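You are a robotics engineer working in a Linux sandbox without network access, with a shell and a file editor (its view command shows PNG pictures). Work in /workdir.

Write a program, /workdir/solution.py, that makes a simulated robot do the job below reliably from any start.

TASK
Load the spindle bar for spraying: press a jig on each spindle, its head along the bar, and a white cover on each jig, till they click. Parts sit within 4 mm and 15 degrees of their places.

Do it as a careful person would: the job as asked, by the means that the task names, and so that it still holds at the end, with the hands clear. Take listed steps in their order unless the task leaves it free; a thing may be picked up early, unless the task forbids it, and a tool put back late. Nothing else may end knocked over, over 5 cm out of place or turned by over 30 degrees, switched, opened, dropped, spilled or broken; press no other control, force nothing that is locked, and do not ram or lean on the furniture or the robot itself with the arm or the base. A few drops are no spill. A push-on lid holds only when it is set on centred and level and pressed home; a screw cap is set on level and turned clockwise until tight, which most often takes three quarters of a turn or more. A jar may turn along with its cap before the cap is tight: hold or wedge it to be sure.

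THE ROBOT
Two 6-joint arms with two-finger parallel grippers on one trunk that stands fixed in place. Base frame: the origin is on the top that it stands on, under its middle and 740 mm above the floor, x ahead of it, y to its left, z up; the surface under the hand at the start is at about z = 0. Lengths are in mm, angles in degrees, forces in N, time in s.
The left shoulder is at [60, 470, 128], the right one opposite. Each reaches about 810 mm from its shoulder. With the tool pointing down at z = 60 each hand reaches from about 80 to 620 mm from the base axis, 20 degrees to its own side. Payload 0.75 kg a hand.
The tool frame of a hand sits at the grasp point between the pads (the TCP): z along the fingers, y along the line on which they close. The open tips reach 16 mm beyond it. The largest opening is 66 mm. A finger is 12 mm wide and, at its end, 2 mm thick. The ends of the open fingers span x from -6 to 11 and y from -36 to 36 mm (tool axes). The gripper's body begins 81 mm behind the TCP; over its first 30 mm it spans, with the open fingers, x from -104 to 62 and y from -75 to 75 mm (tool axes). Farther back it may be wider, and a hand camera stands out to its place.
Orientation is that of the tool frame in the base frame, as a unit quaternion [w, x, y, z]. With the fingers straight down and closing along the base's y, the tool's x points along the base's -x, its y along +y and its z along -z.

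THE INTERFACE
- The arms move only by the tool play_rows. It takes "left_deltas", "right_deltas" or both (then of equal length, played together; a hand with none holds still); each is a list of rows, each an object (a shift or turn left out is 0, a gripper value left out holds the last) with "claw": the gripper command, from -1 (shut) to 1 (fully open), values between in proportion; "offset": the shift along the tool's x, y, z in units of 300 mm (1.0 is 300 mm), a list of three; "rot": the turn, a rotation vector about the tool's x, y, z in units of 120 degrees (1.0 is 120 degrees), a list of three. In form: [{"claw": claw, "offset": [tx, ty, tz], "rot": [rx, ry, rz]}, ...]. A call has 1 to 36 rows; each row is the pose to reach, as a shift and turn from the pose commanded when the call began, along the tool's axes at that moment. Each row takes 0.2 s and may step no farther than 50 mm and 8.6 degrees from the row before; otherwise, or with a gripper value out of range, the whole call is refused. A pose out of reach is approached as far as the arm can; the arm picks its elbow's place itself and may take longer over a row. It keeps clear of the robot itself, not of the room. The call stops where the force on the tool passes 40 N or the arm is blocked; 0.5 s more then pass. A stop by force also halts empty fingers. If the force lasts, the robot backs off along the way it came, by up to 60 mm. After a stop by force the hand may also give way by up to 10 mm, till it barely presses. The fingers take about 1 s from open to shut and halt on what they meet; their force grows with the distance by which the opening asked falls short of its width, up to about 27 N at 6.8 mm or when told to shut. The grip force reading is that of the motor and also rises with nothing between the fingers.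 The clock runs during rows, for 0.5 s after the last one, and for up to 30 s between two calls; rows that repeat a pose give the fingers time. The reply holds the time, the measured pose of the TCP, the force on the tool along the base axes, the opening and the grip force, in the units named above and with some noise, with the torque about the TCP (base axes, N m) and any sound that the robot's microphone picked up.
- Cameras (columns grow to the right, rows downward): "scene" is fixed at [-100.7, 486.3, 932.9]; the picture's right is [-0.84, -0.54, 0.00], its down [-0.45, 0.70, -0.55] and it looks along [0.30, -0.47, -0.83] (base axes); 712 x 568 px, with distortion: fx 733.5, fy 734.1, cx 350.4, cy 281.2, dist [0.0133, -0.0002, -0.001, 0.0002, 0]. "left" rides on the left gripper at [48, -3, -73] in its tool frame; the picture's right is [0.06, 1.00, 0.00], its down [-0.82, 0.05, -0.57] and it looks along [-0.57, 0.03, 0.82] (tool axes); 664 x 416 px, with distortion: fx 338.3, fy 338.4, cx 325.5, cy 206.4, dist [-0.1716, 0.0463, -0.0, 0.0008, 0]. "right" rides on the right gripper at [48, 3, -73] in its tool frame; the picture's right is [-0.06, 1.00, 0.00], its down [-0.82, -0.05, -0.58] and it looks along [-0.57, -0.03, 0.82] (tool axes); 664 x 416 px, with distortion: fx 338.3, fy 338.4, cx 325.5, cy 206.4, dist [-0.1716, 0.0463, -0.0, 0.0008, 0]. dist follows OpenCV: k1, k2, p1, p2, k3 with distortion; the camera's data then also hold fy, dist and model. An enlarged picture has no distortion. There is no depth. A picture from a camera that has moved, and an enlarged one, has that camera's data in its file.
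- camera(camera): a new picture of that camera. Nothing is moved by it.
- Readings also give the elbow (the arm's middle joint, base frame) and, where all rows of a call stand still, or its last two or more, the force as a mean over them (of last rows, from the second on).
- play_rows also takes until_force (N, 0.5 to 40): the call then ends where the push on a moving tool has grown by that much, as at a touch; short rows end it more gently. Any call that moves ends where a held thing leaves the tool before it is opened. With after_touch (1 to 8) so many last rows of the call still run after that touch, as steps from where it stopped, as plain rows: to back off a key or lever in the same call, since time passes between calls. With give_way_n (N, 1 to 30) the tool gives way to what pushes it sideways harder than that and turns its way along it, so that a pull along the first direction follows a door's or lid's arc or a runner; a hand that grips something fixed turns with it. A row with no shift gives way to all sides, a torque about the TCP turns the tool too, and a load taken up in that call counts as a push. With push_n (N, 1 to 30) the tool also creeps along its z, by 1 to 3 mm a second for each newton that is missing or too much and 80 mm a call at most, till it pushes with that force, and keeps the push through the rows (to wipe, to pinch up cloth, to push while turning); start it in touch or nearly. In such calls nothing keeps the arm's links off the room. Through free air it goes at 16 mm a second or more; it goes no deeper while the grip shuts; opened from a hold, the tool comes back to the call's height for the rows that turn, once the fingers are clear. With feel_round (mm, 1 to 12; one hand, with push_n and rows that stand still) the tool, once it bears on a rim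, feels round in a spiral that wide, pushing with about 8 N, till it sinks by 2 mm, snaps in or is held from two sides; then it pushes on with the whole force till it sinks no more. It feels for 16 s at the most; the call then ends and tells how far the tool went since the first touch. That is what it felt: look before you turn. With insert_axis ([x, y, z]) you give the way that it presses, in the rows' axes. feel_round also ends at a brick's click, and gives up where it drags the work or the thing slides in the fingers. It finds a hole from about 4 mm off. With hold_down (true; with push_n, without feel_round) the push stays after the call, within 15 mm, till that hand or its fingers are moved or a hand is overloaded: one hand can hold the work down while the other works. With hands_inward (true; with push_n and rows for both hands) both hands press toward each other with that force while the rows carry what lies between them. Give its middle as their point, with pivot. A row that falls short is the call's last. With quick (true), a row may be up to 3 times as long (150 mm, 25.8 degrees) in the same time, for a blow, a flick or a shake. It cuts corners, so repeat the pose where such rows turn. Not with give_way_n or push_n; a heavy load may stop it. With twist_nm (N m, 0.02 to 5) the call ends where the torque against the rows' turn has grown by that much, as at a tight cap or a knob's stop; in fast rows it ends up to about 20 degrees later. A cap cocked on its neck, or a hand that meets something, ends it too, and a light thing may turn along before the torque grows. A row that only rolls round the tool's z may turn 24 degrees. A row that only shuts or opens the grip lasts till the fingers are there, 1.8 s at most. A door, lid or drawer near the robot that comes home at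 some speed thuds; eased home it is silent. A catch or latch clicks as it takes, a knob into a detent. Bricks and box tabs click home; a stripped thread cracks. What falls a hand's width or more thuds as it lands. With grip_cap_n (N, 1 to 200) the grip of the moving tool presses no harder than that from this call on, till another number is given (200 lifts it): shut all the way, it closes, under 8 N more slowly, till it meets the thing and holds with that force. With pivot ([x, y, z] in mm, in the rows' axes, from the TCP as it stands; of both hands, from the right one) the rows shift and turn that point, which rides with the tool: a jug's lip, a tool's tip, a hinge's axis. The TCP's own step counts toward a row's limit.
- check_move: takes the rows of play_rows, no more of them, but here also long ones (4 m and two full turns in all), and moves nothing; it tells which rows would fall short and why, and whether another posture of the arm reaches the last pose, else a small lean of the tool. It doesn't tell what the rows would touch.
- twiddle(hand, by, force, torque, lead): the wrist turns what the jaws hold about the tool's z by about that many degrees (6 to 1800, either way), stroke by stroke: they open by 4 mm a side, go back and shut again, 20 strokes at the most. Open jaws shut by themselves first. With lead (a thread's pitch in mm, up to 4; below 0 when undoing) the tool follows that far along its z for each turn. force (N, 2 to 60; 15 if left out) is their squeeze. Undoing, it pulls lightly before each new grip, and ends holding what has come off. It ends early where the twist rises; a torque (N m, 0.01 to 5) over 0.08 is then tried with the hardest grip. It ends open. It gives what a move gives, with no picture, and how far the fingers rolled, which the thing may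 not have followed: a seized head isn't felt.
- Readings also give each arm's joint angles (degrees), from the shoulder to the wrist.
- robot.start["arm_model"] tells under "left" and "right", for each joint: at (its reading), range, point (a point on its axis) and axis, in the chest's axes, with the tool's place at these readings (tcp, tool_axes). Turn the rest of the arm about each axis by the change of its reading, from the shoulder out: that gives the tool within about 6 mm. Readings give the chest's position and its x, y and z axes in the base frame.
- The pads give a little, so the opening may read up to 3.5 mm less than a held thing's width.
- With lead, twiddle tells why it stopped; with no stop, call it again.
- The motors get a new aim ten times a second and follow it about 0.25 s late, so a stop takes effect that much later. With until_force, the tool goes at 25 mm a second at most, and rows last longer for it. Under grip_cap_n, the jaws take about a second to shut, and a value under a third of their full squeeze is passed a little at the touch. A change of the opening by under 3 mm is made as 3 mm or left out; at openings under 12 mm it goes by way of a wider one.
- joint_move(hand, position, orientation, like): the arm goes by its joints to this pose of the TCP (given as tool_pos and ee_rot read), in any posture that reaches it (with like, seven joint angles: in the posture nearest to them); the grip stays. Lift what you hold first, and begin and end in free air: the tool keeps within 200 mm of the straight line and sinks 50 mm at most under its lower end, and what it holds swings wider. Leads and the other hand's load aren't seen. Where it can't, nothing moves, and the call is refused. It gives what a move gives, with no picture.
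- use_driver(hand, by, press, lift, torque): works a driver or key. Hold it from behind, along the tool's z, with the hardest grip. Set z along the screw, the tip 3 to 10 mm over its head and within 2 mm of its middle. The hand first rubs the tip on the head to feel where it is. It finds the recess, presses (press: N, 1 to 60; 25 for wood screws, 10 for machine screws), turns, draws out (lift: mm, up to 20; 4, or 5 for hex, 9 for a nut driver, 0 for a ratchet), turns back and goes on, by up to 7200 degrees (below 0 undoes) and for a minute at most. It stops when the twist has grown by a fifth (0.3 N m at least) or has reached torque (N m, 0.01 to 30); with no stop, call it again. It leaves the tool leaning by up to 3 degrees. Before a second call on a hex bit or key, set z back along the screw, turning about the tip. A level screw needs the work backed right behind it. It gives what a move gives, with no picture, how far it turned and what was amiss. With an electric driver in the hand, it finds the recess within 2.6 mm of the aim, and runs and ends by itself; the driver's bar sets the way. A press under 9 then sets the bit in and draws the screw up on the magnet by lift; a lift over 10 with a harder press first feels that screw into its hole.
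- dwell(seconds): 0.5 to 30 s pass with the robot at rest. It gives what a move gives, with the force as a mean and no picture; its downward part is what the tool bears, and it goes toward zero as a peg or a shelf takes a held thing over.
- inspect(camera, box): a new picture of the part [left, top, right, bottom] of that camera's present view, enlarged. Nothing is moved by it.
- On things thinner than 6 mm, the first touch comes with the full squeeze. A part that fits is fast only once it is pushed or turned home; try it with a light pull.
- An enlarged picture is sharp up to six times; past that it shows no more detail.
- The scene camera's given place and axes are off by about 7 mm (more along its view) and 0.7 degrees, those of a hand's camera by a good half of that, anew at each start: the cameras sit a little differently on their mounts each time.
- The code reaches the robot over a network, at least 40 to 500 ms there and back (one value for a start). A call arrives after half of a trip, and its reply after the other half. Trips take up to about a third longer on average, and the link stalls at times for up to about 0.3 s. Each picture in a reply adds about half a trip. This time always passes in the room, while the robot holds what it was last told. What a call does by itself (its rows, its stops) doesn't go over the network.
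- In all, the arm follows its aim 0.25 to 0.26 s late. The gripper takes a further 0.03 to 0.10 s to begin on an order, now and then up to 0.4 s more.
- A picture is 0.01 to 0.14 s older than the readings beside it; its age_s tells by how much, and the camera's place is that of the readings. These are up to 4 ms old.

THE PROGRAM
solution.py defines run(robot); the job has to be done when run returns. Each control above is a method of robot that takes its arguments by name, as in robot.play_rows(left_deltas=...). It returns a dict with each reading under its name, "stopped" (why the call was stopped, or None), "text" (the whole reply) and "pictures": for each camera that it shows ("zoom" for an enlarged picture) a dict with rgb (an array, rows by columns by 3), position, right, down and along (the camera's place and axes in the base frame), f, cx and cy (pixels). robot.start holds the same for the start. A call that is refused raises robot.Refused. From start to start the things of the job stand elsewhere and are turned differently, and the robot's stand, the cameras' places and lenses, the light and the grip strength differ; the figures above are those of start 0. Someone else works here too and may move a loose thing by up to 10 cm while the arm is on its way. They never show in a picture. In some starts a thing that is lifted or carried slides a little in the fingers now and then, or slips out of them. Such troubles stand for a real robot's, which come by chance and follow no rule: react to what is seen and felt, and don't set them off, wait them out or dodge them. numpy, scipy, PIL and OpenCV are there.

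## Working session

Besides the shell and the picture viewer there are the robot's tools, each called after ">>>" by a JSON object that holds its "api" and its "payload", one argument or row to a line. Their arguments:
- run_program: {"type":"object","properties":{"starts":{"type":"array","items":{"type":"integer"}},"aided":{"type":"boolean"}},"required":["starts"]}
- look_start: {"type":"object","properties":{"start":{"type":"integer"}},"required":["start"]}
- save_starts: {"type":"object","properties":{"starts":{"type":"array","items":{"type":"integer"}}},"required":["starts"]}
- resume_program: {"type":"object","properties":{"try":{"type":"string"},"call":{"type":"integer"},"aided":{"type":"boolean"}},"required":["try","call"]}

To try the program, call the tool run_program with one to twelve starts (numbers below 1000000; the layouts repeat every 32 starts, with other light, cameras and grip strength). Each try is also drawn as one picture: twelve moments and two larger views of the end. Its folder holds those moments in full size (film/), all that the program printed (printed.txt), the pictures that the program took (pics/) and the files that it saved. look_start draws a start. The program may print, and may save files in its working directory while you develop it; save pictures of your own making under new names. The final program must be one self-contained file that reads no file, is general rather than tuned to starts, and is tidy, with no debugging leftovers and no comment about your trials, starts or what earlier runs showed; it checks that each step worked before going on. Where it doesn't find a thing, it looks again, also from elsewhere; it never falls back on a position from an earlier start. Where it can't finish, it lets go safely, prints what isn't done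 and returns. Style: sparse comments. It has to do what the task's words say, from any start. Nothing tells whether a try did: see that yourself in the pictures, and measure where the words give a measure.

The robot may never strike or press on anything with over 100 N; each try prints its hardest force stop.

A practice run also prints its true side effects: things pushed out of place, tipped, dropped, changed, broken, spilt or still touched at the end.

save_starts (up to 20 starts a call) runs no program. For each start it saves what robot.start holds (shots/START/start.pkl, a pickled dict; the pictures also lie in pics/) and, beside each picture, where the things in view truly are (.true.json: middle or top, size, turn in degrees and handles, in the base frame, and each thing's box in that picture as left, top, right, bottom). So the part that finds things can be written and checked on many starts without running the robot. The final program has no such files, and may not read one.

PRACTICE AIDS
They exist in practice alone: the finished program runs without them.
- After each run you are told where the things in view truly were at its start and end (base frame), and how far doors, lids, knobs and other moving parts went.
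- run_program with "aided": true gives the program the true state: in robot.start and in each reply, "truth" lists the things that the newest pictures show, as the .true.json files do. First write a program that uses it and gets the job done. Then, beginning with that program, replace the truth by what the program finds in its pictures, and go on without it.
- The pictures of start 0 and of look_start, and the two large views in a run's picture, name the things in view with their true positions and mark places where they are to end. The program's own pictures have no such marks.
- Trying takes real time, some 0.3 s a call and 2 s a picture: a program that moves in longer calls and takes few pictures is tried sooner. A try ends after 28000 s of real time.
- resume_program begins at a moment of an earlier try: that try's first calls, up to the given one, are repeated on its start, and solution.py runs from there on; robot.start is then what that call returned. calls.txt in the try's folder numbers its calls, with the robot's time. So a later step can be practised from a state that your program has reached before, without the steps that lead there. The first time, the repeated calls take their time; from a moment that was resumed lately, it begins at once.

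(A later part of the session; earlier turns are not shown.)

```bash
cd /workdir && cp solution.py old/final_045.py && sed -n 480,1010p solution.py
```

```text
GREEN, ORANGE, GREY, DARK, WHITE, PALE = range(6)


def ramp(value, zero, one):
    return np.clip((value - zero) / (one - zero), 0, 1)


def colour_classes(view):
    """How much each pixel belongs to each colour; the table's green is the reference."""
    rgb = cv2.GaussianBlur(view.rgb.astype(np.float32), (0, 0), 0.7)
    chroma, light = redness(rgb), rgb.mean(2) / view.level
    greens, oranges = ramp(chroma, -0.11, -0.2), ramp(chroma, 0.03, 0.13)
    neutral = 1 - greens - oranges
    darks, whites = neutral * ramp(light, 0.8, 0.55), neutral * ramp(light, 1.2, 1.5)
    pale = ramp(chroma - view.tint, 0.02, 0.08) * ramp(chroma, -0.06, -0.13) * ramp(light, 0.7, 0.85)
    return np.dstack([greens, oranges, neutral - darks - whites, darks, whites, pale])


class Volume:
    """For each cell of a box, the mean colour classes that the views see through it."""

    def __init__(self, views, low, high, cell=3.0):
        self.low, self.cell = np.array(low, float), cell
        nx, ny, nz = self.size = np.ceil((np.array(high) - self.low) / cell).astype(int) + 1
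        total = np.zeros((2, nz, nx, ny, 4), np.float32)
        for view in views:
            free = view.free.astype(np.float32)[..., None]
            layers = np.split(np.dstack([colour_classes(view) * free, free, free]), 2, axis=2)
            K = np.array([[view.model.f, 0, view.model.centre[0]], [0, view.model.f, view.model.centre[1]], [0, 0, 1]])
            P = K @ (view.from_base @ shift(self.low))[:3] * [cell, cell, cell, 1]
            depth = P[2, 0] * np.arange(nx)[:, None] + P[2, 1] * np.arange(ny) + P[2, 3]
            for k in range(nz):
                H = np.c_[P[:, 1], P[:, 0], P[:, 3] + k * P[:, 2]]
                ahead = depth + k * P[2, 2]
                weight = ((ahead > 40) / (ahead ** 2 + 250 ** 2) * 250 ** 2).astype(np.float32)[..., None]
                for half, layer in zip(total, layers):
                    half[k] += weight * cv2.warpPerspective(layer, H, (ny, nx), flags=cv2.INTER_LINEAR | cv2.WARP_INVERSE_MAP)
        self.seen = np.moveaxis(total[1, ..., 3], 0, 2).copy()
        self.colours = [np.moveaxis(total[k // 4, ..., k % 4], 0, 2) / (self.seen + 0.1) for k in range(6)]

    def centres(self, index):
        return self.low + self.cell * index

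    def erase(self, colour, near, leave=0.0):
        """Takes a colour out of the cells for which near(points) holds, but for the share to leave."""
        index = np.argwhere(self.colours[colour] > 0.15)
        self.colours[colour][tuple(index[near(self.centres(index))].T)] *= leave

    def search(self, template, seeds, rotations, count):
        """The best distinct poses of a template, a list of (points, weights by colour)."""
        pad = int(max(norm(points, axis=1).max() for points, _ in template) / self.cell) + 2
        reach = np.array([pad, pad, pad if len(rotations) > len(YAWS) else 16])
        low, high = seeds.min(0) - reach, seeds.max(0) + reach + 1
        crop = tuple(slice(max(a, 0), b) for a, b in zip(low, high))
        margins = np.c_[np.maximum(-low, 0), np.maximum(high - self.size, 0)]
        strides = np.array([(high - low)[1] * (high - low)[2], (high - low)[2], 1])
        origins = ((seeds - low) @ strides).astype(np.int32)
        score = np.zeros((len(rotations), len(seeds)), np.float32)
        for points, weights in template:
            field = np.pad(sum(w * self.colours[colour][crop] for colour, w in weights.items()), margins, "edge").ravel()
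            offsets = (np.rint(points @ rotations.swapaxes(1, 2) / self.cell) @ strides).astype(np.int32)
            for row, offset in zip(score, offsets):
                row += field[offset[:, None] + origins].mean(0)
        sample_size = min(4000, score.size - 1)
        rotation, seed = np.nonzero(score >= np.partition(score.ravel(), -sample_size)[-sample_size])
        order = np.argsort(-score[rotation, seed])
        poses, found = pose(rotations[rotation[order]], self.centres(seeds[seed[order]])), []
        while len(poses) and len(found) < count:
            found.append(poses[0])
            moved, turned = gap(poses, poses[0])
            poses = poses[moved / 14 + turned / 40 > 1]
        return found


def off_green(view, rgb):
    """By how much colours are less green than the table. A white wall that stands on it is still 0.15 off."""
    return redness(rgb) - min(view.tint, -0.31)


def outline(shape, T, view, limit=220):
    """Points of a shape's outline that a view shows, with the outward directions there."""
    ray = shape.edge_at - apply(inv(T), view.eye)
    normal = np.cross(ray, shape.edge_along)
    a, b = (np.einsum("ij,ij->i", normal, side) for side in (shape.side_a, shape.side_b))
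    pick = np.flatnonzero(a * b > 0)
    pick = pick[view.shows(view.project(apply(T, shape.edge_at[pick])))]
    length = np.cumsum(norm(normal[pick], axis=1) / norm(ray[pick], axis=1))
    if len(pick):
        pick = pick[np.unique(length // max(2.0, length[-1] / limit), return_index=True)[1]]
    at, ray, normal = shape.edge_at[pick], unit(ray[pick]), -np.sign(a[pick, None]) * unit(normal[pick])
    outer = np.ones(len(at), bool)
    if shape.field is not None:
        keep = ~shape.hides(at + 1.5 * normal, -ray)
        at, ray, normal = at[keep], ray[keep], normal[keep]
        outer = ~shape.hides(at + 1.5 * normal, ray)
    return apply(T, at), normal @ T[:3, :3].T, np.cross(ray, normal) @ T[:3, :3].T, outer


def edge_profiles(shape, T, view, reach):
    """Colour profiles across a shape's outline in a view."""
    at, normal, along, outer = outline(shape, T, view)
    pixels = view.project(at)
    tangent = unit(view.project(at + along) - pixels)
    across = tangent[:, ::-1] * [1, -1]
    scale = np.sum((view.project(at + normal) - pixels) * across, 1)
    across, scale = across * np.sign(scale)[:, None], np.abs(scale) + 1e-6
    step = np.maximum(0.7, reach * scale / 9)
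    line = pixels[:, None] + (step[:, None] * np.arange(-11, 12))[..., None] * across[:, None]
    profile = sum(sample(view.rgb, line + k * tangent[:, None]).astype(np.float32) for k in (-1, 0, 1)) / 3
    return at, normal, outer, scale, step, profile, off_green(view, profile), view.shows(line)


def edge_candidates(profile, off, shown):
    """Where along each profile there are edges with no table on their inner side, and how sure each one is."""
    rise = norm(profile[:, 2:] - profile[:, :-2], axis=2) / (profile[:, 1:-1].mean(2) + 60)
    before, here, after = rise[:, :-2], rise[:, 1:-1], rise[:, 2:]
    place = np.arange(-9, 10) + 0.5 * (after - before) / np.maximum(2 * here - before - after, 1e-6)
    sure = here ** 2 / (here ** 2 + 0.1 ** 2) * (here >= before) * (here > after) * shown[:, :-4] * shown[:, 4:]
    return place, sure * ramp(off[:, :-4], 0.05, 0.14)


def solidity(shape, T, views):
    """Falls to 0 where the table shows in the place of the shape."""
    points = apply(T, shape.points[::len(shape.points) // 100 + 1])
    pixels = [(view, view.project(points)) for view in views]
    off = np.concatenate([off_green(view, sample(view.rgb, at)[view.shows(at)].astype(np.float32)) for view, at in pixels])
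    return ramp(np.sum(off < 0.1) / (len(off) + 1), 0.35, 0.07)


LOOSE, CLOSE, UPRIGHT = (20, 20, 20, 15, 15, 15), (4, 4, 4, 3, 3, 3), (0.3, 0.3, 5, 10, 10, 3)
LIKELY, SURE, PLAIN = 0.34, 0.42, 0.52       # scores of a fit


def fit(shape, T, views, spread=LOOSE, reaches=(7, 4, 2.5)):
    """Moves a shape until its outline lies on the pictures' edges. Returns the pose and the share that does.

    spread tells how far the first guess may be off: turns about, and shifts along, the shape's own axes.
    """
    if not views:
        return T, 0.0
    middle, start = shift(shape.centre), T
    stiffness = np.diag(np.array(spread, float) ** -2)
    for reach in reaches:
        at, normal, outer, scale, step, profile, off, shown = (
            np.concatenate(column) for column in zip(*(edge_profiles(shape, T, view, reach) for view in views)))
        if outer.sum() < 15:
            return T, 0.0
        place, sure = edge_candidates(profile, off, shown)
        place = place * (step / scale)[:, None]
        arm, normal = apply(inv(T @ middle), at), normal @ T[:3, :3]
        J = np.c_[np.radians(np.cross(arm, normal)), normal]
        so_far = inv(start @ middle) @ T @ middle
        so_far = np.r_[rotvec(so_far[:3, :3]), so_far[:3, 3]]
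        noise = (0.7 / scale) ** 2 + 0.5 ** 2
        x, rows = np.zeros(6), np.arange(len(at))
        for width in reach * np.array([0.55, 0.45, 0.35, 0.28, 0.2, 0.15]):
            miss = place - (J @ x)[:, None]
            likely = sure * np.exp(-0.5 * miss ** 2 / (noise + width ** 2)[:, None])
            best = likely.argmax(1)
            weight = likely[rows, best] * np.where(outer, 0.25, 0.1) / (noise + 0.3 * width ** 2)
            x += np.linalg.solve(J.T @ (J * weight[:, None]) + stiffness,
                                 J.T @ (weight * miss[rows, best]) - stiffness @ (so_far + x))
        T = T @ middle @ pose(rot(x[:3]), x[3:]) @ inv(middle)
    agree = (sure * np.exp(-0.5 * (place - (J @ x)[:, None]) ** 2 / (1.5 * noise)[:, None])).max(1)
    score = np.average(agree, weights=np.where(outer, 1, 0.3) * np.minimum(scale, 1.5))
    return T, float(score if shape.field is None else score * solidity(shape, T, views))


def best_views(shape, T, views, count=8):
    points = apply(T, shape.points[::len(shape.points) // 60])
    merit = [view.shows(view.project(points)).mean() ** 2 / np.median(norm(points - view.eye, axis=1)) for view in views]
    return [views[k] for k in np.argsort(merit)[::-1][:count] if merit[k] > 0.1 * max(merit)]


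def rim(x, y, z):
    return refine(box_sides((-x, x), (-y, y), (z, z)), max(x, y) / 6)[0]


def all_rotations(directions=240, rolls=16):
    k = np.arange(directions) + 0.5
    tilts = spin(2, 137.508 * k) @ spin(1, np.degrees(np.arccos(1 - 2 * k / directions)))
    return (tilts[:, None] @ spin(2, np.arange(rolls) * 360 / rolls)).reshape(-1, 3, 3)


ROTATIONS, YAWS = all_rotations(), spin(2, np.arange(0, 360, 2))

BAR.template = [(grid(np.linspace(-268, 268, 15), [-18, 0, 18], [16]), {GREY: 1, PALE: -1}),
                (rim(283, 33, 16), {GREY: -1}), (grid(PINS, [0], [24, 36]), {DARK: 1})]
RACK.template = [(rim(128, 14, 30), {WHITE: 1}), (rim(142, 27, 30), {WHITE: -1}), (grid(HOLES, [0], [30]), {DARK: 0.5})]
TRAY.template = [(rim(82, 60, 7), {PALE: 1}), (rim(95, 73, 7), {PALE: -1})]
LEAFLET.template = [(grid(np.linspace(-203, 203, 15), [-7, -30], [3]), {WHITE: 1, GREEN: -0.5}),
                    (grid(np.linspace(-203, 203, 15), [6], [0]), {WHITE: -1, GREEN: 0.5}),
                    (grid([-204, 204], [-6, -12], [0]), {GREEN: -0.5}), (grid([-217, 217], [-4, -10], [0]), {GREEN: 0.5})]

# A part's template is centred on its anchor, a point that shows its colour from all sides.
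JIG.colour, JIG.anchor, JIG.halo, JIG.flatness = ORANGE, np.array([0, 4.7, 55]), 8, 0.02
JIG.template = [(grid([0], [0], [3, 9, 15, 21, 27]), {DARK: 1, GREY: 0.4}),
                (np.array([(0, 0, 42), (0, 2.5, 48), (0, 4.7, 55), (0, 7, 62), (0, 9, 69)]), {ORANGE: 1}),
                (grid([-27, -14, 14, 27], [9], [72]), {ORANGE: 0.6, GREY: 0.2}),
                (grid([-28, -14, 14, 28], [-6, 7], [84, 95]), {ORANGE: 0.8, GREY: 0.8}),
                (np.vstack([grid([-13, 13], [3], [45, 58]), grid([-26, 26], [8], [60]), grid([-40, 40], [4], [75, 90])]), {ORANGE: -1})]
JIG.twins = pose(spin(2, [0, 180]))
COVER.colour, COVER.anchor, COVER.halo, COVER.flatness = WHITE, np.zeros(3), 13, 0.05
COVER.template = [(np.vstack([grid([-30, -15, 0, 15, 30], [-11, 11], [-9, 6]), grid([-30, -15, 0, 15, 30], [0], [13])]), {WHITE: 1, GREY: 0.5, GREEN: -1}),
                  (np.vstack([grid([-24, 0, 24], [-20, 20], [0]), grid([-24, 0, 24], [0], [-22, 22]), grid([-43, 43], [-6, 6], [0])]), {WHITE: -1})]
COVER.twins = pose(spin(0, [0, 90, 180, 270]))


def find_fixture(shape, volume, colour, height, rises=(0,), rotations=YAWS[:90], where=None):
    """The pose of a thing that stands on the table and shows this colour above its origin."""
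    floor = int(round(-volume.low[2] / volume.cell))
    layer = ndimage.uniform_filter(volume.colours[colour][:, :, floor + int(height / volume.cell)], 5)
    if where is not None:
        layer = layer * where(volume.centres(grid(*map(range, layer.shape), [floor]))).reshape(layer.shape)
    cells = np.argwhere(layer >= max(0.35 * layer.max(), np.quantile(layer, 0.8)))
    seeds = np.vstack([np.c_[cells, np.full(len(cells), floor + rise)] for rise in rises])
    return volume.search(shape.template, seeds, rotations, 1)[0]


def fit_tray(T, views):
    """The clear tray is a little less green than the table: moves its rim onto that step."""
    steps = grid(np.linspace(-6, 6, 9), np.linspace(-6, 6, 9), np.linspace(-4, 4, 5), np.linspace(-3, 3, 5))
    poses, contrast = T @ pose(spin(2, steps[:, 3]), steps[:, :3]), np.zeros(len(steps))
    edge = refine(box_sides((-1, 1), (-1, 1), (14, 14)), 0.15)[0]
    for view in best_views(TRAY, T, views, 12):
        image = redness(cv2.GaussianBlur(view.rgb.astype(np.float32), (0, 0), 0.7))
        image[(image > -0.1) | (view.free == 0)] = np.nan
        inner, outer = (sample(image, view.project(apply(poses, edge * [88 + by, 66 + by, 1]))) for by in (-1.4, 1.4))
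        contrast += np.nansum(np.clip(inner - outer, -0.05, 0.05), 1)
    return poses[contrast.argmax()], contrast.max()


def nearest_rest(shape, T):
    return max(shape.rests[:, 1], key=lambda rest: rest[2, :3] @ T[2, :3])


def flatten(shape, T):
    """The nearest pose in which the part lies flat, with the spread that is left to it."""
    centre = apply(T, shape.centre)
    rest = nearest_rest(shape, T)
    up = T[:3, :3] @ rest[2, :3]
    R = rot(unit(np.cross(up, UP)) * angle_between(up, UP)) @ T[:3, :3]
    level = np.abs(rest[2, :3]) > 0.9
    return pose(R, centre - R @ shape.centre), np.r_[np.where(level, 20, 0.7), np.full(3, 10)]


def refit(shape, T, views, loyalty=0.04):
    """Fits a part near T and in its look-alike poses. Lying flat is preferred, and T's own way up by loyalty."""
    found = []
    for twin, bonus in zip(shape.twins, (loyalty, 0, 0, 0)):
        loose, score = fit(shape, T @ twin, views)
        flat, spread = flatten(shape, loose)
        flat, flat_score = fit(shape, flat, views, spread)
        found += [(score + bonus, loose, score), (flat_score + bonus + shape.flatness, flat, flat_score)]
    return max(found, key=lambda option: option[0])[1:]


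def best_fit(shape, guesses, views, spread=LOOSE, count=10):
    near = best_views(shape, guesses[0], views, count)
    return max((fit(shape, guess, near, spread) for guess in guesses), key=lambda found: found[1])


def overlap(shape, A, B):
    return np.mean(shape.distance(apply(inv(A) @ B, shape.points)) < 2.5)


def find_parts(shape, volume, views, wanted, can_rest, found=()):
    """Poses and scores of loose parts, found one colour blob after the other."""
    found = list(found)
    template = [(points - shape.anchor, weights) for points, weights in shape.template]
    for _ in range(wanted + 14):
        blobs = ndimage.uniform_filter(volume.colours[shape.colour], 3)
        peak = np.array(np.unravel_index(blobs.argmax(), blobs.shape))
        if blobs.max() < 0.3 or sum(score > PLAIN for _, score in found) >= wanted:
            break
        seeds = np.argwhere(blobs > 0.5 * blobs.max())
        seeds = seeds[norm(seeds - peak, axis=1) < 45 / volume.cell]
        seeds = seeds[np.argsort(-blobs[tuple(seeds.T)])[:1200:2]]
        guesses = [T @ shift(-shape.anchor) for T in volume.search(template, seeds, ROTATIONS, 10)]
        T = best_fit(shape, guesses, views, count=8)[0]
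        T, score = refit(shape, T, best_views(shape, T, views, 10), 0)
        rivals = [other for other in found if overlap(shape, T, other[0]) > (0.3 if score > SURE else 0.15)]
        if score > LIKELY and can_rest(shape, T) and all(score > other[1] + 0.02 for other in rivals):
            found = [other for other in found if all(other is not rival for rival in rivals)] + [(T, score)]
            volume.erase(shape.colour, lambda points: shape.distance(apply(inv(T), points)) < shape.halo)
        else:
            volume.erase(shape.colour, lambda points: norm(points - volume.centres(peak), axis=1) < 25)
    return sorted(found, key=lambda part: -part[1])[:wanted]


# ---------------------------------------------------------------- the scene

def body(stand, shoulder):
    sheets = [lathe(stand)] + [lathe(shoulder, *SHOULDER[side][:2]) for side in SIDES]
    return np.vstack([refine(sheet, 9).reshape(-1, 3) for sheet in sheets])


BODY = body([(50, 0), (50, 60), (35, 110), (30, 420), (0, 420)], [(105, 0), (105, 22), (72, 22), (72, 90), (60, 170), (0, 170)])
# The robot keeps its hands at some distance from its own body.
KEEP_OUT = body([(58, 0), (58, 55), (40, 110), (33, 420), (0, 420)],
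                [(130, 0), (128, 35), (112, 75), (85, 110), (66, 150), (60, 170), (0, 170)])
WALLS = refine(box_sides((-105, 800), (-630, 630), (0, 560))[:, [2, 3, 0, 1]], 18).reshape(-1, 3)
# The leaflet, with a margin that grows toward its top.
TENT = LEAFLET.points * [1.025, 1, 1] + np.outer(2 + (LEAFLET.points[:, 2] / 60) ** 2, [0, 1, 0.5])
WORK_LOW, WORK_HIGH = (-15, -520, -9), (600, 560, 108)
HALF_TURNS = pose(spin(2, [0, 180]))


def in_robot(points, margin):
    """Whether points lie over the feet of the stand or of the arms."""
    feet = [([0, 0], 50)] + [(SHOULDER[side][:2], 105) for side in SIDES]
    return np.any([norm(points[..., :2] - middle, axis=-1) < radius + margin for middle, radius in feet], axis=0)


class Part:
    def __init__(self, shape, T, score, pin=None):
        self.shape, self.pose = shape, T
        self.score = score      # how well that pose fits the pictures
        self.pin = pin          # the spindle that it is on
        self.home = False       # whether it has clicked there
        self.pressed = False    # whether it has been pressed on once more
        self.was_home = False   # whether it had clicked before something came loose
        self.moves = 0          # how often it has been put down

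    @property
    def centre(self):
        return apply(self.pose, self.shape.centre)

    @property
    def points(self):
        return apply(self.pose, self.shape.points)

    def lay(self):
        """Puts a pose that is nearly at rest on the table exactly there, and no pose below it."""
        flat = flatten(self.shape, self.pose)[0]
        flat = raised(flat, nearest_rest(self.shape, flat)[2, 3] - flat[2, 3])
        if np.abs(apply(flat, self.shape.points) - self.points).max() < 3.5 and apply(flat, self.shape.centre)[2] > self.centre[2] - 2:
            self.pose = flat
        self.pose = raised(self.pose, max(0, -self.points[:, 2].min()))

    def seen_at(self, T, score):
        """A mounted part that is seen to sit askew or proud counts as loose again."""
        self.score = score
        if score > SURE and min(self.shape.displacement(place, T) for place in self.pose @ HALF_TURNS) > 9:
            self.pose, self.pin, self.home = T, None, False


class Scene:
    def __init__(self):
        self.bar = self.rack = self.tray = self.leaflet = None
        self.parts = []
        self.failed = []        # tool poses at which a grasp went wrong

    def of(self, shape):
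        return [part for part in self.parts if part.shape is shape]

    @property
    def loose(self):
        return [part for part in self.parts if part.pin is None]

    @property
    def mounted(self):
        return [part for part in self.parts if part.pin is not None]

    def on_pin(self, shape, pin):
        return next((part for part in self.of(shape) if part.pin == pin), None)

    def topmost(self, pin):
        return self.on_pin(COVER, pin) or self.on_pin(JIG, pin)

    def place(self, shape, pin):
        """The pose of a jig or cover that is home on this spindle."""
        jig = self.on_pin(JIG, pin)
        seat = jig.pose if jig else self.bar @ shift(PINS[pin], 0, SEAT_HEIGHT)
        return seat if shape is JIG else seat @ shift(0, 0, COVER_HEIGHT)

    def open_pins(self, shape):
        return [pin for pin in range(6) if not self.on_pin(shape, pin)]

    def jigs_to_come(self):
        return np.vstack([np.zeros((0, 3))] + [apply(self.place(JIG, pin), JIG.points) for pin in self.open_pins(JIG)]).astype(np.float32)

    def cloud(self, *without, robot=KEEP_OUT):
        """Surface points of all that a hand must keep clear of, apart from the table."""
        points = [robot, WALLS] + [part.points for part in self.parts if part not in without]
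        if self.bar is not None:
            points += [apply(self.bar, BAR.points), apply(self.rack, RACK.points), apply(self.tray, TRAY.points), apply(self.leaflet, TENT)]
        return np.vstack(points).astype(np.float32)

    def behind_bar(self, points):
        return apply(inv(self.bar), points)[..., 1] * np.sign(self.bar[0, 1])

    def find_fixtures(self, volume, views):
        """Each fixture is searched for anew, but it keeps its known place unless another fits clearly better."""
        def locate(shape, known, guesses):
            found = best_fit(shape, guesses, views, UPRIGHT, 12)
            kept = found if known is None else best_fit(shape, [known], views, UPRIGHT, 12)
            return kept if kept[1] > found[1] - 0.1 else found

        self.rack = locate(RACK, self.rack, [find_fixture(RACK, volume, WHITE, 30, (-1, 0, 1))])[0]
        bar, score = best_fit(BAR, [find_fixture(BAR, volume, GREY, 16, (-1, 0, 1))], views, UPRIGHT, 12)
        if self.bar is None:
            if score < 0.18:
                raise Lost("the spindle bar isn't found")
            self.bar = bar
        elif BAR.displacement(self.bar, bar) > 5 and score > best_fit(BAR, [self.bar], views, np.full(6, 0.2), 12)[1] + 0.1:
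            for part in self.parts:
                part.pose = bar @ inv(self.bar) @ part.pose
            self.bar = bar
        T = find_fixture(TRAY, volume, PALE, 7, where=lambda points: (self.behind_bar(points) < -60) & (np.abs(points[:, 1]) < 400))
        self.tray = max((fit_tray(guess, views) for guess in (T, self.tray) if guess is not None), key=lambda found: found[1])[0]
        T = find_fixture(LEAFLET, volume, WHITE, 3, (0,), YAWS[YAWS[:, 0, 1] < -0.8], lambda points: self.behind_bar(points) > 20)
        T, score = locate(LEAFLET, self.leaflet, [T @ shift(0, y, 0) for y in (0, 7, 14)])
        if score < 0.7:
            T, score = locate(LEAFLET, self.leaflet, T @ pose(p=grid(range(-144, 145, 12), [0], [0])))
        self.leaflet = T

    def check_spindle(self, pin, views):
        """Looks for a jig and a cover on a spindle, whether they were put there or fell onto it."""
        seats = self.place(JIG, pin) @ HALF_TURNS
        jig, jig_score = best_fit(JIG, seats, views)
        cover, cover_score = best_fit(COVER, [raised(seats[0], COVER_HEIGHT + up) for up in (0, 12, 24)], views)
        seat = seats[gap(seats, jig)[1].argmin()]
        if cover_score > jig_score:
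            jig, jig_score = self.place(JIG, pin) if self.on_pin(JIG, pin) else seat, cover_score
        else:
            cover_score = 0.0
        for shape, place, T, score in ((JIG, seat, jig, jig_score), (COVER, self.place(COVER, pin), cover, cover_score)):
            if score > SURE and not self.on_pin(shape, pin):
                self.parts.append(Part(shape, place, score, pin))
            if self.on_pin(shape, pin):
                self.on_pin(shape, pin).seen_at(T, score)
        if jig_score > SURE and not cover_score and self.on_pin(JIG, pin):
            self.note_turn(self.on_pin(JIG, pin), jig)

    def note_turn(self, jig, T):
        """Keeps how a mounted jig is seen to be turned, for its cover; turned too far, it counts as loose again."""
        seen, kept = (np.degrees(np.arctan(np.divide(*(x @ self.bar[:3, :2])[::-1]))) for x in (T[:3, 0], jig.pose[:3, 0]))
        if abs(seen - kept) > 4:
            jig.pose = jig.pose @ pose(spin(2, seen - kept))
        if abs(seen) > 12.5:
            jig.pin, jig.home = None, False

    def find_loose_parts(self, volume, views):
        """Makes up six of each kind; a mounted part that wasn't seen gives way to one that is found elsewhere."""
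        doubted = [part for part in self.parts if part.score < LIKELY]
        self.parts = [part for part in self.parts if part not in doubted]
        volume.erase(ORANGE, lambda points: self.in_leaflet(points, -0.45))
        volume.erase(WHITE, lambda points: self.in_leaflet(points, 0.5) | self.in_rack(points) | (points[:, 2] > 75))
        for part, colour in itertools.product(self.parts, (ORANGE, WHITE)):
            volume.erase(colour, lambda points: part.shape.distance(apply(inv(part.pose), points)) < 13)
        for shape in (JIG, COVER):
            wanted = max(0, 6 - len(self.of(shape)))
            found = find_parts(shape, volume, views, wanted, self.can_rest)
            if shape is COVER and sum(score > PLAIN for _, score in found) < wanted:
                self.whiten(volume, [apply(T, COVER.points) for T, score in found if score > PLAIN])
                found = find_parts(shape, volume, views, wanted, self.can_rest, found)
            rivals = [Part(shape, *one) for one in found] + [part for part in doubted if part.shape is shape and part.score > 0.27]
            for part in sorted(rivals, key=lambda part: -(SURE if part.home else part.score)):
                if len(self.of(shape)) < 6 and all(overlap(shape, part.pose, other.pose) < 0.3 for other in self.of(shape)):
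                    self.parts.append(part)

    def can_rest(self, shape, T):
        """Whether a loose part could stay at T; a jig may lie on others that aren't known yet."""
        lowest = apply(T, shape.points)[:, 2].min()
        if in_robot(apply(T, shape.centre), 0):
            return False
        return lowest < 8 or (lowest < 38 and (shape is JIG or shape.distance(apply(inv(T), self.cloud(robot=BODY))).min() < 5))

    def whiten(self, volume, covers):
        """A cover in shadow, on end or with its inside up isn't white: counts all unknown things on the table as white."""
        cloud = np.vstack([self.cloud(robot=BODY), *covers])
        cloud = cloud[(cloud[:, 2] < 60) & (np.abs(apply(inv(self.tray), cloud) - TRAY.centre) > TRAY.high + [1, 1, -5]).any(1)]
        things = cKDTree(cloud[:, :2])
        volume.colours[WHITE] = sum(volume.colours[colour] for colour in (GREY, DARK, WHITE))
        volume.erase(WHITE, lambda points: (np.abs(points[:, 2] - 35) > 34) | (points[:, 0] > 560) | self.in_leaflet(points, 0.5))
        volume.erase(WHITE, lambda points: things.query(points[:, :2], distance_upper_bound=7)[0] < 7)
        volume.erase(WHITE, lambda points: in_robot(points, 7))
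        # The tray may look grey itself, so it is searched last.
        volume.erase(WHITE, lambda points: (np.abs(apply(inv(self.tray), points)[:, :2]) < TRAY.high[:2] + 7).all(1), 0.6)

    def read(self, views):
        """Finds the fixtures and all parts."""
        volume = Volume(views, WORK_LOW, WORK_HIGH)
        self.parts = self.mounted
        self.find_fixtures(volume, views)
        for pin in range(6):
            self.check_spindle(pin, views)
        self.find_loose_parts(volume, views)

    def in_leaflet(self, points, slope):
        x, y, z = apply(inv(self.leaflet), points).T
        return (np.abs(x) < 212 + np.maximum(0, slope * z - 0.5 * y)) & (y < 4 + slope * z)

    def in_rack(self, points):
        x, y, z = apply(inv(self.rack), points).T
        return (np.abs(x) < np.where(z < 15, 158, 139)) & (np.abs(y) < 24) & (z < 48)

    def level(self):
        """Moves everything so that the table is at z = 0, and returns that move."""
        feet = [apply(self.bar, [x, 0, 0]) for x in (-200, 0, 200)] + [apply(self.rack, [x, 0, 0]) for x in (-100, 100)]
        lying = [part.points for part in self.parts if abs(part.pose[2, 2]) < 0.12 and abs(part.pose[2, 0]) < 0.08]
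        feet = np.array(feet + [[*points.mean(0)[:2], points[:, 2].min()] for points in lying])
        A, plane = np.c_[feet[:, :2], np.ones(len(feet))], np.array([0, 0, self.bar[2, 3]])
        for tolerance in (4, 2, 1, 1):
            weight = 1 / (1 + ((A @ plane - feet[:, 2]) / tolerance) ** 2) ** 2
            plane = np.linalg.solve(A.T @ (A * weight[:, None]) + np.diag([1e4, 1e4, 0]), A.T @ (weight * feet[:, 2]))
        move = pose(rot(np.degrees([-plane[1], plane[0], 0])), [0, 0, -plane[2]])
        self.bar, self.rack, self.tray, self.leaflet = move @ [self.bar, self.rack, self.tray, self.leaflet]
        for part in self.parts:
            part.pose = move @ part.pose
        return move


def table_clearance(poses, opening):
    """Height of the hand's lowest point; the gripper's body counts as 6 mm larger."""
    corners = hand_corners(opening)
    heights = poses[..., 2, :3] @ corners.T + poses[..., 2, 3:]
    return (heights - 6 * (corners[:, 2] < -60)).min(-1)


def distances(T, opening, cloud, held=None):
    """Distance of each point from the hand at T, or from a held (shape, pose in the hand)."""
    local = apply(inv(T), cloud)
    least = np.minimum(finger_distance(local, opening), body_distance(local) - 5)
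    return least if held is None else np.minimum(least, held[0].distance(apply(inv(held[1]), local)))


def clearance(T, opening, cloud, held=None, limit=15.0):
    """The least of these distances, up to the limit."""
```

>>> {"api": "run_program", "payload": {
  "starts": [155,157,158,160,161,162]
}}

```text
start 155: the program ran to its end; ended at 1195 s after 745 calls; force stops 0; side effects: none; picture: runs/045_start155/film.png
truly, at the start (base frame, mm): clean jig middle [371.0, 27.0, 8.0], turned -35.0 degrees; clean jig middle [377.0, 322.0, 8.0], turned 143.0 degrees; clean jig middle [225.0, 183.0, 8.0], turned -31.0 degrees; clean jig middle [312.0, 79.0, 33.0], turned -174.0 degrees; clean jig middle [355.0, 382.0, 8.0], turned 171.0 degrees; clean jig middle [127.0, 191.0, 8.0], turned 3.0 degrees; bare cover middle [185.0, 25.0, 12.0], turned -95.0 degrees; bare cover middle [384.0, -108.0, 12.0], turned -95.0 degrees; bare cover middle [151.0, -154.0, 12.0], turned 57.0 degrees; bare cover middle [261.0, 3.0, 12.0], turned -168.0 degrees; bare cover middle [243.0, -79.0, 20.0], turned -90.0 degrees; bare cover middle [375.0, -281.0, 12.0], turned -37.0 degrees; supply blister tray middle [285.0, -120.0, 8.0], turned -90.0 degrees; leaflet middle [581.0, 59.0, 133.0], turned -95.0 degrees
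truly, at the end (base frame, mm): clean jig middle [435.0, 5.0, 86.0], turned 89.0 degrees; clean jig middle [435.0, 185.0, 86.0], turned 89.0 degrees; clean jig middle [435.0, -85.0, 86.0], turned 91.0 degrees; clean jig middle [435.0, -175.0, 86.0], turned -91.0 degrees; clean jig middle [435.0, 275.0, 86.0], turned 89.0 degrees; clean jig middle [435.0, 95.0, 86.0], turned 90.0 degrees; bare cover middle [435.0, -85.0, 124.0], turned 90.0 degrees; bare cover middle [435.0, 275.0, 124.0], turned 90.0 degrees; bare cover middle [435.0, 95.0, 124.0], turned 90.0 degrees; bare cover middle [435.0, 185.0, 124.0], turned 89.0 degrees; bare cover middle [435.0, -175.0, 124.0], turned 90.0 degrees; bare cover middle [435.0, 5.0, 124.0], turned -90.0 degrees
Trouble: a jig isn't where it was
All six jigs and covers are home.

start 157: the program ran to its end; ended at 1356 s after 748 calls; force stops 0; side effects: none; picture: runs/045_start157/film.png
truly, at the start (base frame, mm): clean jig middle [316.0, 228.0, 8.0], turned -18.0 degrees; clean jig middle [312.0, 23.0, 10.0], turned -59.0 degrees; clean jig middle [323.0, 351.0, 8.0], turned -1.0 degrees; clean jig middle [200.0, -18.0, 8.0], turned 86.0 degrees; bare cover middle [128.0, -262.0, 12.0], turned 64.0 degrees; bare cover middle [244.0, -342.0, 12.0], turned -96.0 degrees; bare cover middle [102.0, -55.0, 12.0], turned -117.0 degrees; bare cover middle [245.0, -202.0, 20.0], turned -89.0 degrees; bare cover middle [202.0, -121.0, 20.0], turned -89.0 degrees; bare cover middle [203.0, -202.0, 20.0], turned -89.0 degrees; supply blister tray middle [245.0, -161.0, 8.0], turned -89.0 degrees; leaflet middle [536.0, -78.0, 133.0], turned -89.0 degrees
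truly, at the end (base frame, mm): clean jig middle [385.0, 225.0, 86.0], turned 89.0 degrees; clean jig middle [385.0, -45.0, 86.0], turned 89.0 degrees; clean jig middle [385.0, 45.0, 86.0], turned 89.0 degrees; clean jig middle [385.0, -225.0, 86.0], turned 91.0 degrees; clean jig middle [385.0, 135.0, 86.0], turned 90.0 degrees; clean jig middle [385.0, -135.0, 86.0], turned 91.0 degrees; bare cover middle [385.0, 135.0, 124.0], turned 90.0 degrees; bare cover middle [385.0, 225.0, 124.0], turned 89.0 degrees; bare cover middle [385.0, 45.0, 124.0], turned 90.0 degrees; bare cover middle [385.0, -45.0, 124.0], turned -91.0 degrees; bare cover middle [385.0, -225.0, 124.0], turned 90.0 degrees; bare cover middle [385.0, -135.0, 124.0], turned 90.0 degrees; scrap tray middle [350.0, 750.0, 15.0], turned -90.0 degrees
Trouble: a cover isn't where it was
All six jigs and covers are home.

start 158: the program ran to its end; ended at 1555 s after 906 calls; force stops 0; side effects: none; picture: runs/045_start158/film.png
truly, at the start (base frame, mm): clean jig middle [153.0, 277.0, 8.0], turned 165.0 degrees; clean jig middle [284.0, 295.0, 40.0], turned -16.0 degrees; clean jig middle [380.0, 38.0, 8.0], turned -173.0 degrees; clean jig middle [150.0, 103.0, 8.0], turned -25.0 degrees; clean jig middle [381.0, 170.0, 8.0], turned -22.0 degrees; clean jig middle [363.0, 368.0, 8.0], turned 144.0 degrees; bare cover middle [327.0, -79.0, 20.0], turned -90.0 degrees; bare cover middle [381.0, -198.0, 12.0], turned 84.0 degrees; bare cover middle [282.0, 30.0, 12.0], turned 63.0 degrees; bare cover middle [163.0, -138.0, 12.0], turned -63.0 degrees; bare cover middle [139.0, -33.0, 12.0], turned -129.0 degrees; bare cover middle [304.0, -274.0, 12.0], turned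 -26.0 degrees; supply blister tray middle [285.0, -120.0, 8.0], turned -90.0 degrees; leaflet middle [584.0, -74.0, 133.0], turned -87.0 degrees
truly, at the end (base frame, mm): clean jig middle [435.0, 185.0, 86.0], turned 91.0 degrees; clean jig middle [435.0, -85.0, 86.0], turned -91.0 degrees; clean jig middle [435.0, 5.0, 86.0], turned 91.0 degrees; clean jig middle [435.0, -175.0, 86.0], turned 91.0 degrees; clean jig middle [435.0, 95.0, 86.0], turned 91.0 degrees; clean jig middle [435.0, 275.0, 86.0], turned 91.0 degrees; bare cover middle [435.0, -175.0, 124.0], turned -90.0 degrees; bare cover middle [435.0, 5.0, 124.0], turned 90.0 degrees; bare cover middle [435.0, 275.0, 124.0], turned -90.0 degrees; bare cover middle [435.0, 95.0, 124.0], turned 90.0 degrees; bare cover middle [435.0, -85.0, 124.0], turned 90.0 degrees; bare cover middle [435.0, 185.0, 124.0], turned -90.0 degrees
Trouble: a jig isn't where it was
Trouble: a cover isn't on as it should be
All six jigs and covers are home.

start 160: the program ran to its end; ended at 1385 s after 714 calls; force stops 0; side effects: none; picture: runs/045_start160/film.png
truly, at the start (base frame, mm): clean jig middle [356.0, 349.0, 8.0], turned -166.0 degrees; clean jig middle [158.0, 91.0, 8.0], turned 85.0 degrees; clean jig middle [346.0, -5.0, 8.0], turned -139.0 degrees; clean jig middle [191.0, 247.0, 8.0], turned -73.0 degrees; clean jig middle [346.0, 251.0, 8.0], turned 162.0 degrees; bare cover middle [109.0, -10.0, 12.0], turned -165.0 degrees; bare cover middle [375.0, 125.0, 12.0], turned 85.0 degrees; bare cover middle [185.0, -16.0, 12.0], turned -99.0 degrees; bare cover middle [396.0, -304.0, 12.0], turned 118.0 degrees; bare cover middle [182.0, -264.0, 12.0], turned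 116.0 degrees; bare cover middle [243.0, -160.0, 20.0], turned -90.0 degrees; supply blister tray middle [285.0, -120.0, 8.0], turned -90.0 degrees; leaflet middle [587.0, 70.0, 133.0], turned -87.0 degrees
truly, at the end (base frame, mm): clean jig middle [435.0, -85.0, 86.0], turned 88.0 degrees; clean jig middle [435.0, -175.0, 86.0], turned 91.0 degrees; clean jig middle [435.0, 95.0, 86.0], turned 88.0 degrees; clean jig middle [435.0, 185.0, 86.0], turned 89.0 degrees; clean jig middle [435.0, 275.0, 86.0], turned 89.0 degrees; bare cover middle [435.0, -85.0, 124.0], turned 89.0 degrees; bare cover middle [435.0, 95.0, 124.0], turned -91.0 degrees; bare cover middle [435.0, 275.0, 124.0], turned -90.0 degrees; bare cover middle [435.0, 185.0, 124.0], turned 90.0 degrees; bare cover middle [435.0, -175.0, 124.0], turned -90.0 degrees
All six jigs and covers are home.

start 161: the program ran to its end; ended at 1158 s after 689 calls; force stops 0; side effects: none; picture: runs/045_start161/film.png
truly, at the start (base frame, mm): clean jig middle [435.0, 311.0, 19.0], turned 141.0 degrees; clean jig middle [298.0, 408.0, 9.0], turned 118.0 degrees; clean jig middle [259.0, 417.0, 8.0], turned 31.0 degrees; clean jig middle [365.0, 166.0, 15.0], turned -55.0 degrees; clean jig middle [370.0, 333.0, 8.0], turned 128.0 degrees; clean jig middle [157.0, 2.0, 8.0], turned -167.0 degrees; bare cover middle [385.0, 53.0, 12.0], turned 83.0 degrees; bare cover middle [327.0, -160.0, 20.0], turned -90.0 degrees; bare cover middle [302.0, -289.0, 12.0], turned 92.0 degrees; bare cover middle [231.0, -298.0, 12.0], turned 123.0 degrees; bare cover middle [213.0, 188.0, 12.0], turned -63.0 degrees; bare cover middle [243.0, -160.0, 20.0], turned -90.0 degrees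; supply blister tray middle [285.0, -120.0, 8.0], turned -90.0 degrees; leaflet middle [599.0, -10.0, 133.0], turned -92.0 degrees
truly, at the end (base frame, mm): clean jig middle [435.0, 275.0, 86.0], turned 90.0 degrees; clean jig middle [435.0, 5.0, 86.0], turned 91.0 degrees; clean jig middle [435.0, 95.0, 86.0], turned 89.0 degrees; clean jig middle [435.0, 185.0, 86.0], turned -91.0 degrees; clean jig middle [435.0, -85.0, 86.0], turned 91.0 degrees; clean jig middle [435.0, -175.0, 86.0], turned 91.0 degrees; bare cover middle [435.0, -85.0, 124.0], turned 91.0 degrees; bare cover middle [435.0, 185.0, 124.0], turned -90.0 degrees; bare cover middle [435.0, 5.0, 124.0], turned 91.0 degrees; bare cover middle [435.0, 95.0, 124.0], turned 90.0 degrees; bare cover middle [435.0, 275.0, 124.0], turned 90.0 degrees; bare cover middle [435.0, -175.0, 124.0], turned -89.0 degrees
All six jigs and covers are home.

start 162: the program ran to its end; ended at 1739 s after 1005 calls; force stops 0; side effects: none; picture: runs/045_start162/film.png
truly, at the start (base frame, mm): clean jig middle [434.0, 204.0, 30.0], turned -95.0 degrees; clean jig middle [441.0, 358.0, 50.0], turned -149.0 degrees; clean jig middle [376.0, 35.0, 8.0], turned -162.0 degrees; clean jig middle [189.0, 19.0, 8.0], turned -26.0 degrees; clean jig middle [142.0, 289.0, 8.0], turned 62.0 degrees; clean jig middle [375.0, 124.0, 15.0], turned 134.0 degrees; bare cover middle [162.0, 57.0, 12.0], turned -122.0 degrees; bare cover middle [177.0, -88.0, 12.0], turned -101.0 degrees; bare cover middle [285.0, 12.0, 12.0], turned 94.0 degrees; bare cover middle [335.0, -194.0, 20.0], turned -86.0 degrees; bare cover middle [219.0, -227.0, 12.0], turned 84.0 degrees; bare cover middle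 [293.0, -197.0, 20.0], turned -86.0 degrees; supply blister tray middle [332.0, -153.0, 8.0], turned -86.0 degrees; leaflet middle [588.0, 62.0, 133.0], turned -86.0 degrees
truly, at the end (base frame, mm): clean jig middle [435.0, 185.0, 86.0], turned -90.0 degrees; clean jig middle [435.0, -85.0, 86.0], turned 90.0 degrees; clean jig middle [435.0, 95.0, 86.0], turned 90.0 degrees; clean jig middle [435.0, -175.0, 86.0], turned 92.0 degrees; clean jig middle [435.0, 5.0, 86.0], turned 89.0 degrees; clean jig middle [435.0, 275.0, 86.0], turned 90.0 degrees; bare cover middle [435.0, 275.0, 124.0], turned -90.0 degrees; bare cover middle [435.0, 185.0, 124.0], turned -90.0 degrees; bare cover middle [435.0, 95.0, 124.0], turned -90.0 degrees; bare cover middle [435.0, -85.0, 124.0], turned -90.0 degrees; bare cover middle [435.0, 5.0, 124.0], turned -91.0 degrees; bare cover middle [435.0, -175.0, 124.0], turned -89.0 degrees
Trouble: stopped in row 7 (left hand): the held thing left the tool; the commanded pose is now the measured one
Trouble: a jig isn't where it was
All six jigs and covers are home.
```

View /workdir/runs/045_start160/film.png

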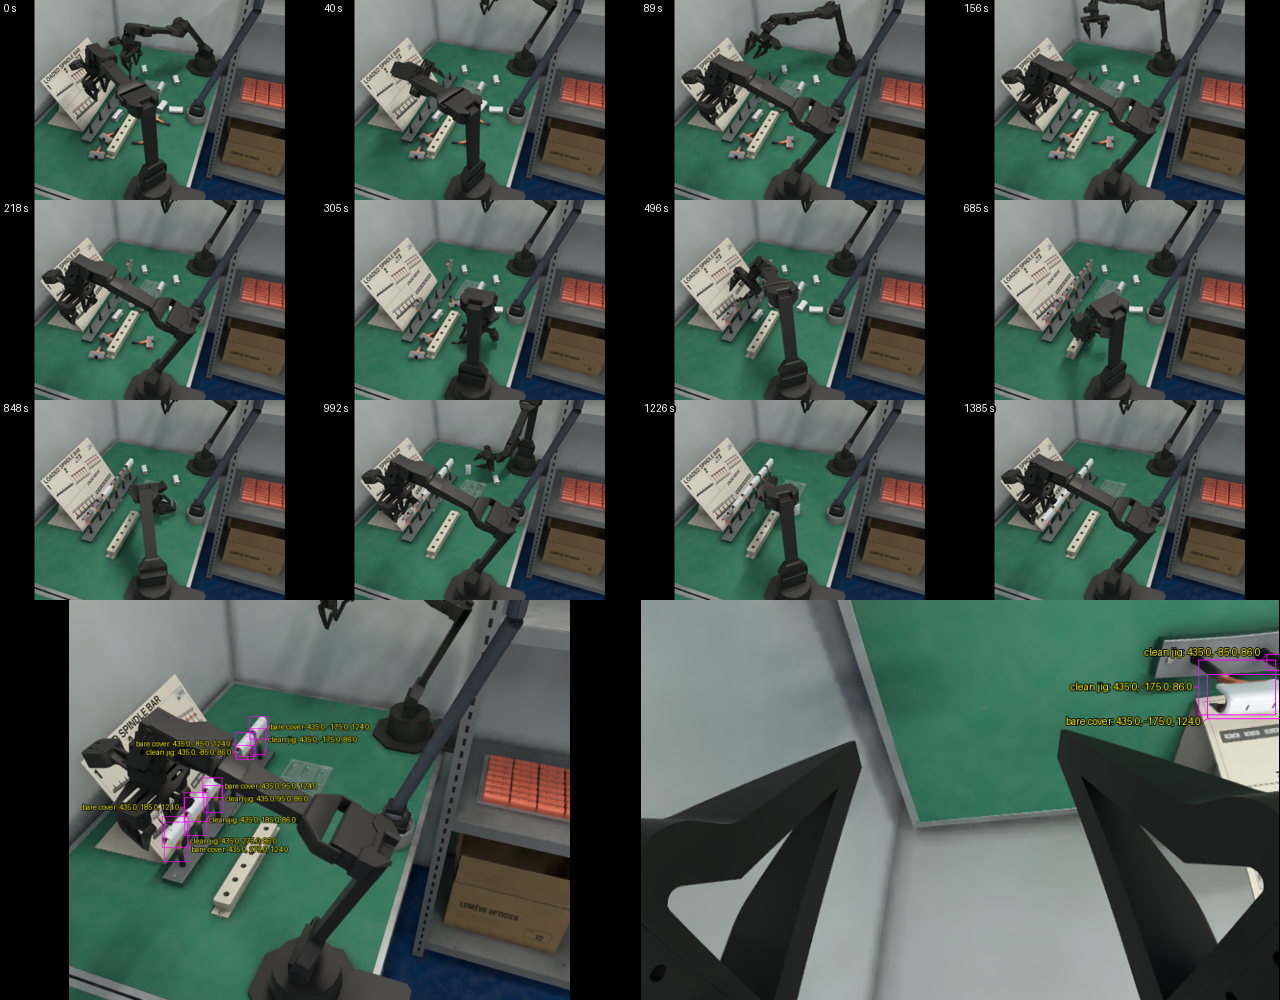

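```bash
cd /workdir && ls runs/045_start160 runs/045_start160/film; ls runs/045_start160/pics | tail -12; cat runs/045_start160/printed.txt; tail -25 runs/045_start160/calls.txt | cut -c1-200
```

```text
runs/045_start160:
calls.txt
film
film.png
pics
printed.txt
solution.py

runs/045_start160/film:
00_0s.png
01_40s.png
02_89s.png
03_156s.png
04_218s.png
05_305s.png
06_496s.png
07_685s.png
08_848s.png
09_992s.png
10_1226s.png
11_1385s.png
762_right.json
762_right.png
764_right.json
764_right.png
766_right.json
766_right.png
768_right.json
768_right.png
770_right.json
770_right.png
773_right.json
773_right.png
All six jigs and covers are home.
690 1338.4 s play_rows
691 1338.8 s camera
692 1342.0 s play_rows
693 1342.5 s camera
694 1346.7 s play_rows
695 1347.2 s camera
696 1350.8 s play_rows
697 1351.3 s camera
698 1355.7 s play_rows
699 1358.0 s play_rows
700 1358.5 s camera
701 1362.7 s play_rows
702 1364.0 s play_rows
703 1364.5 s camera
704 1367.7 s play_rows
705 1368.1 s camera
706 1370.6 s play_rows
707 1371.0 s camera
708 1373.8 s play_rows
709 1374.2 s camera
710 1377.6 s play_rows
711 1378.0 s camera
712 1382.5 s play_rows
713 1384.2 s play_rows
714 1384.6 s camera
```

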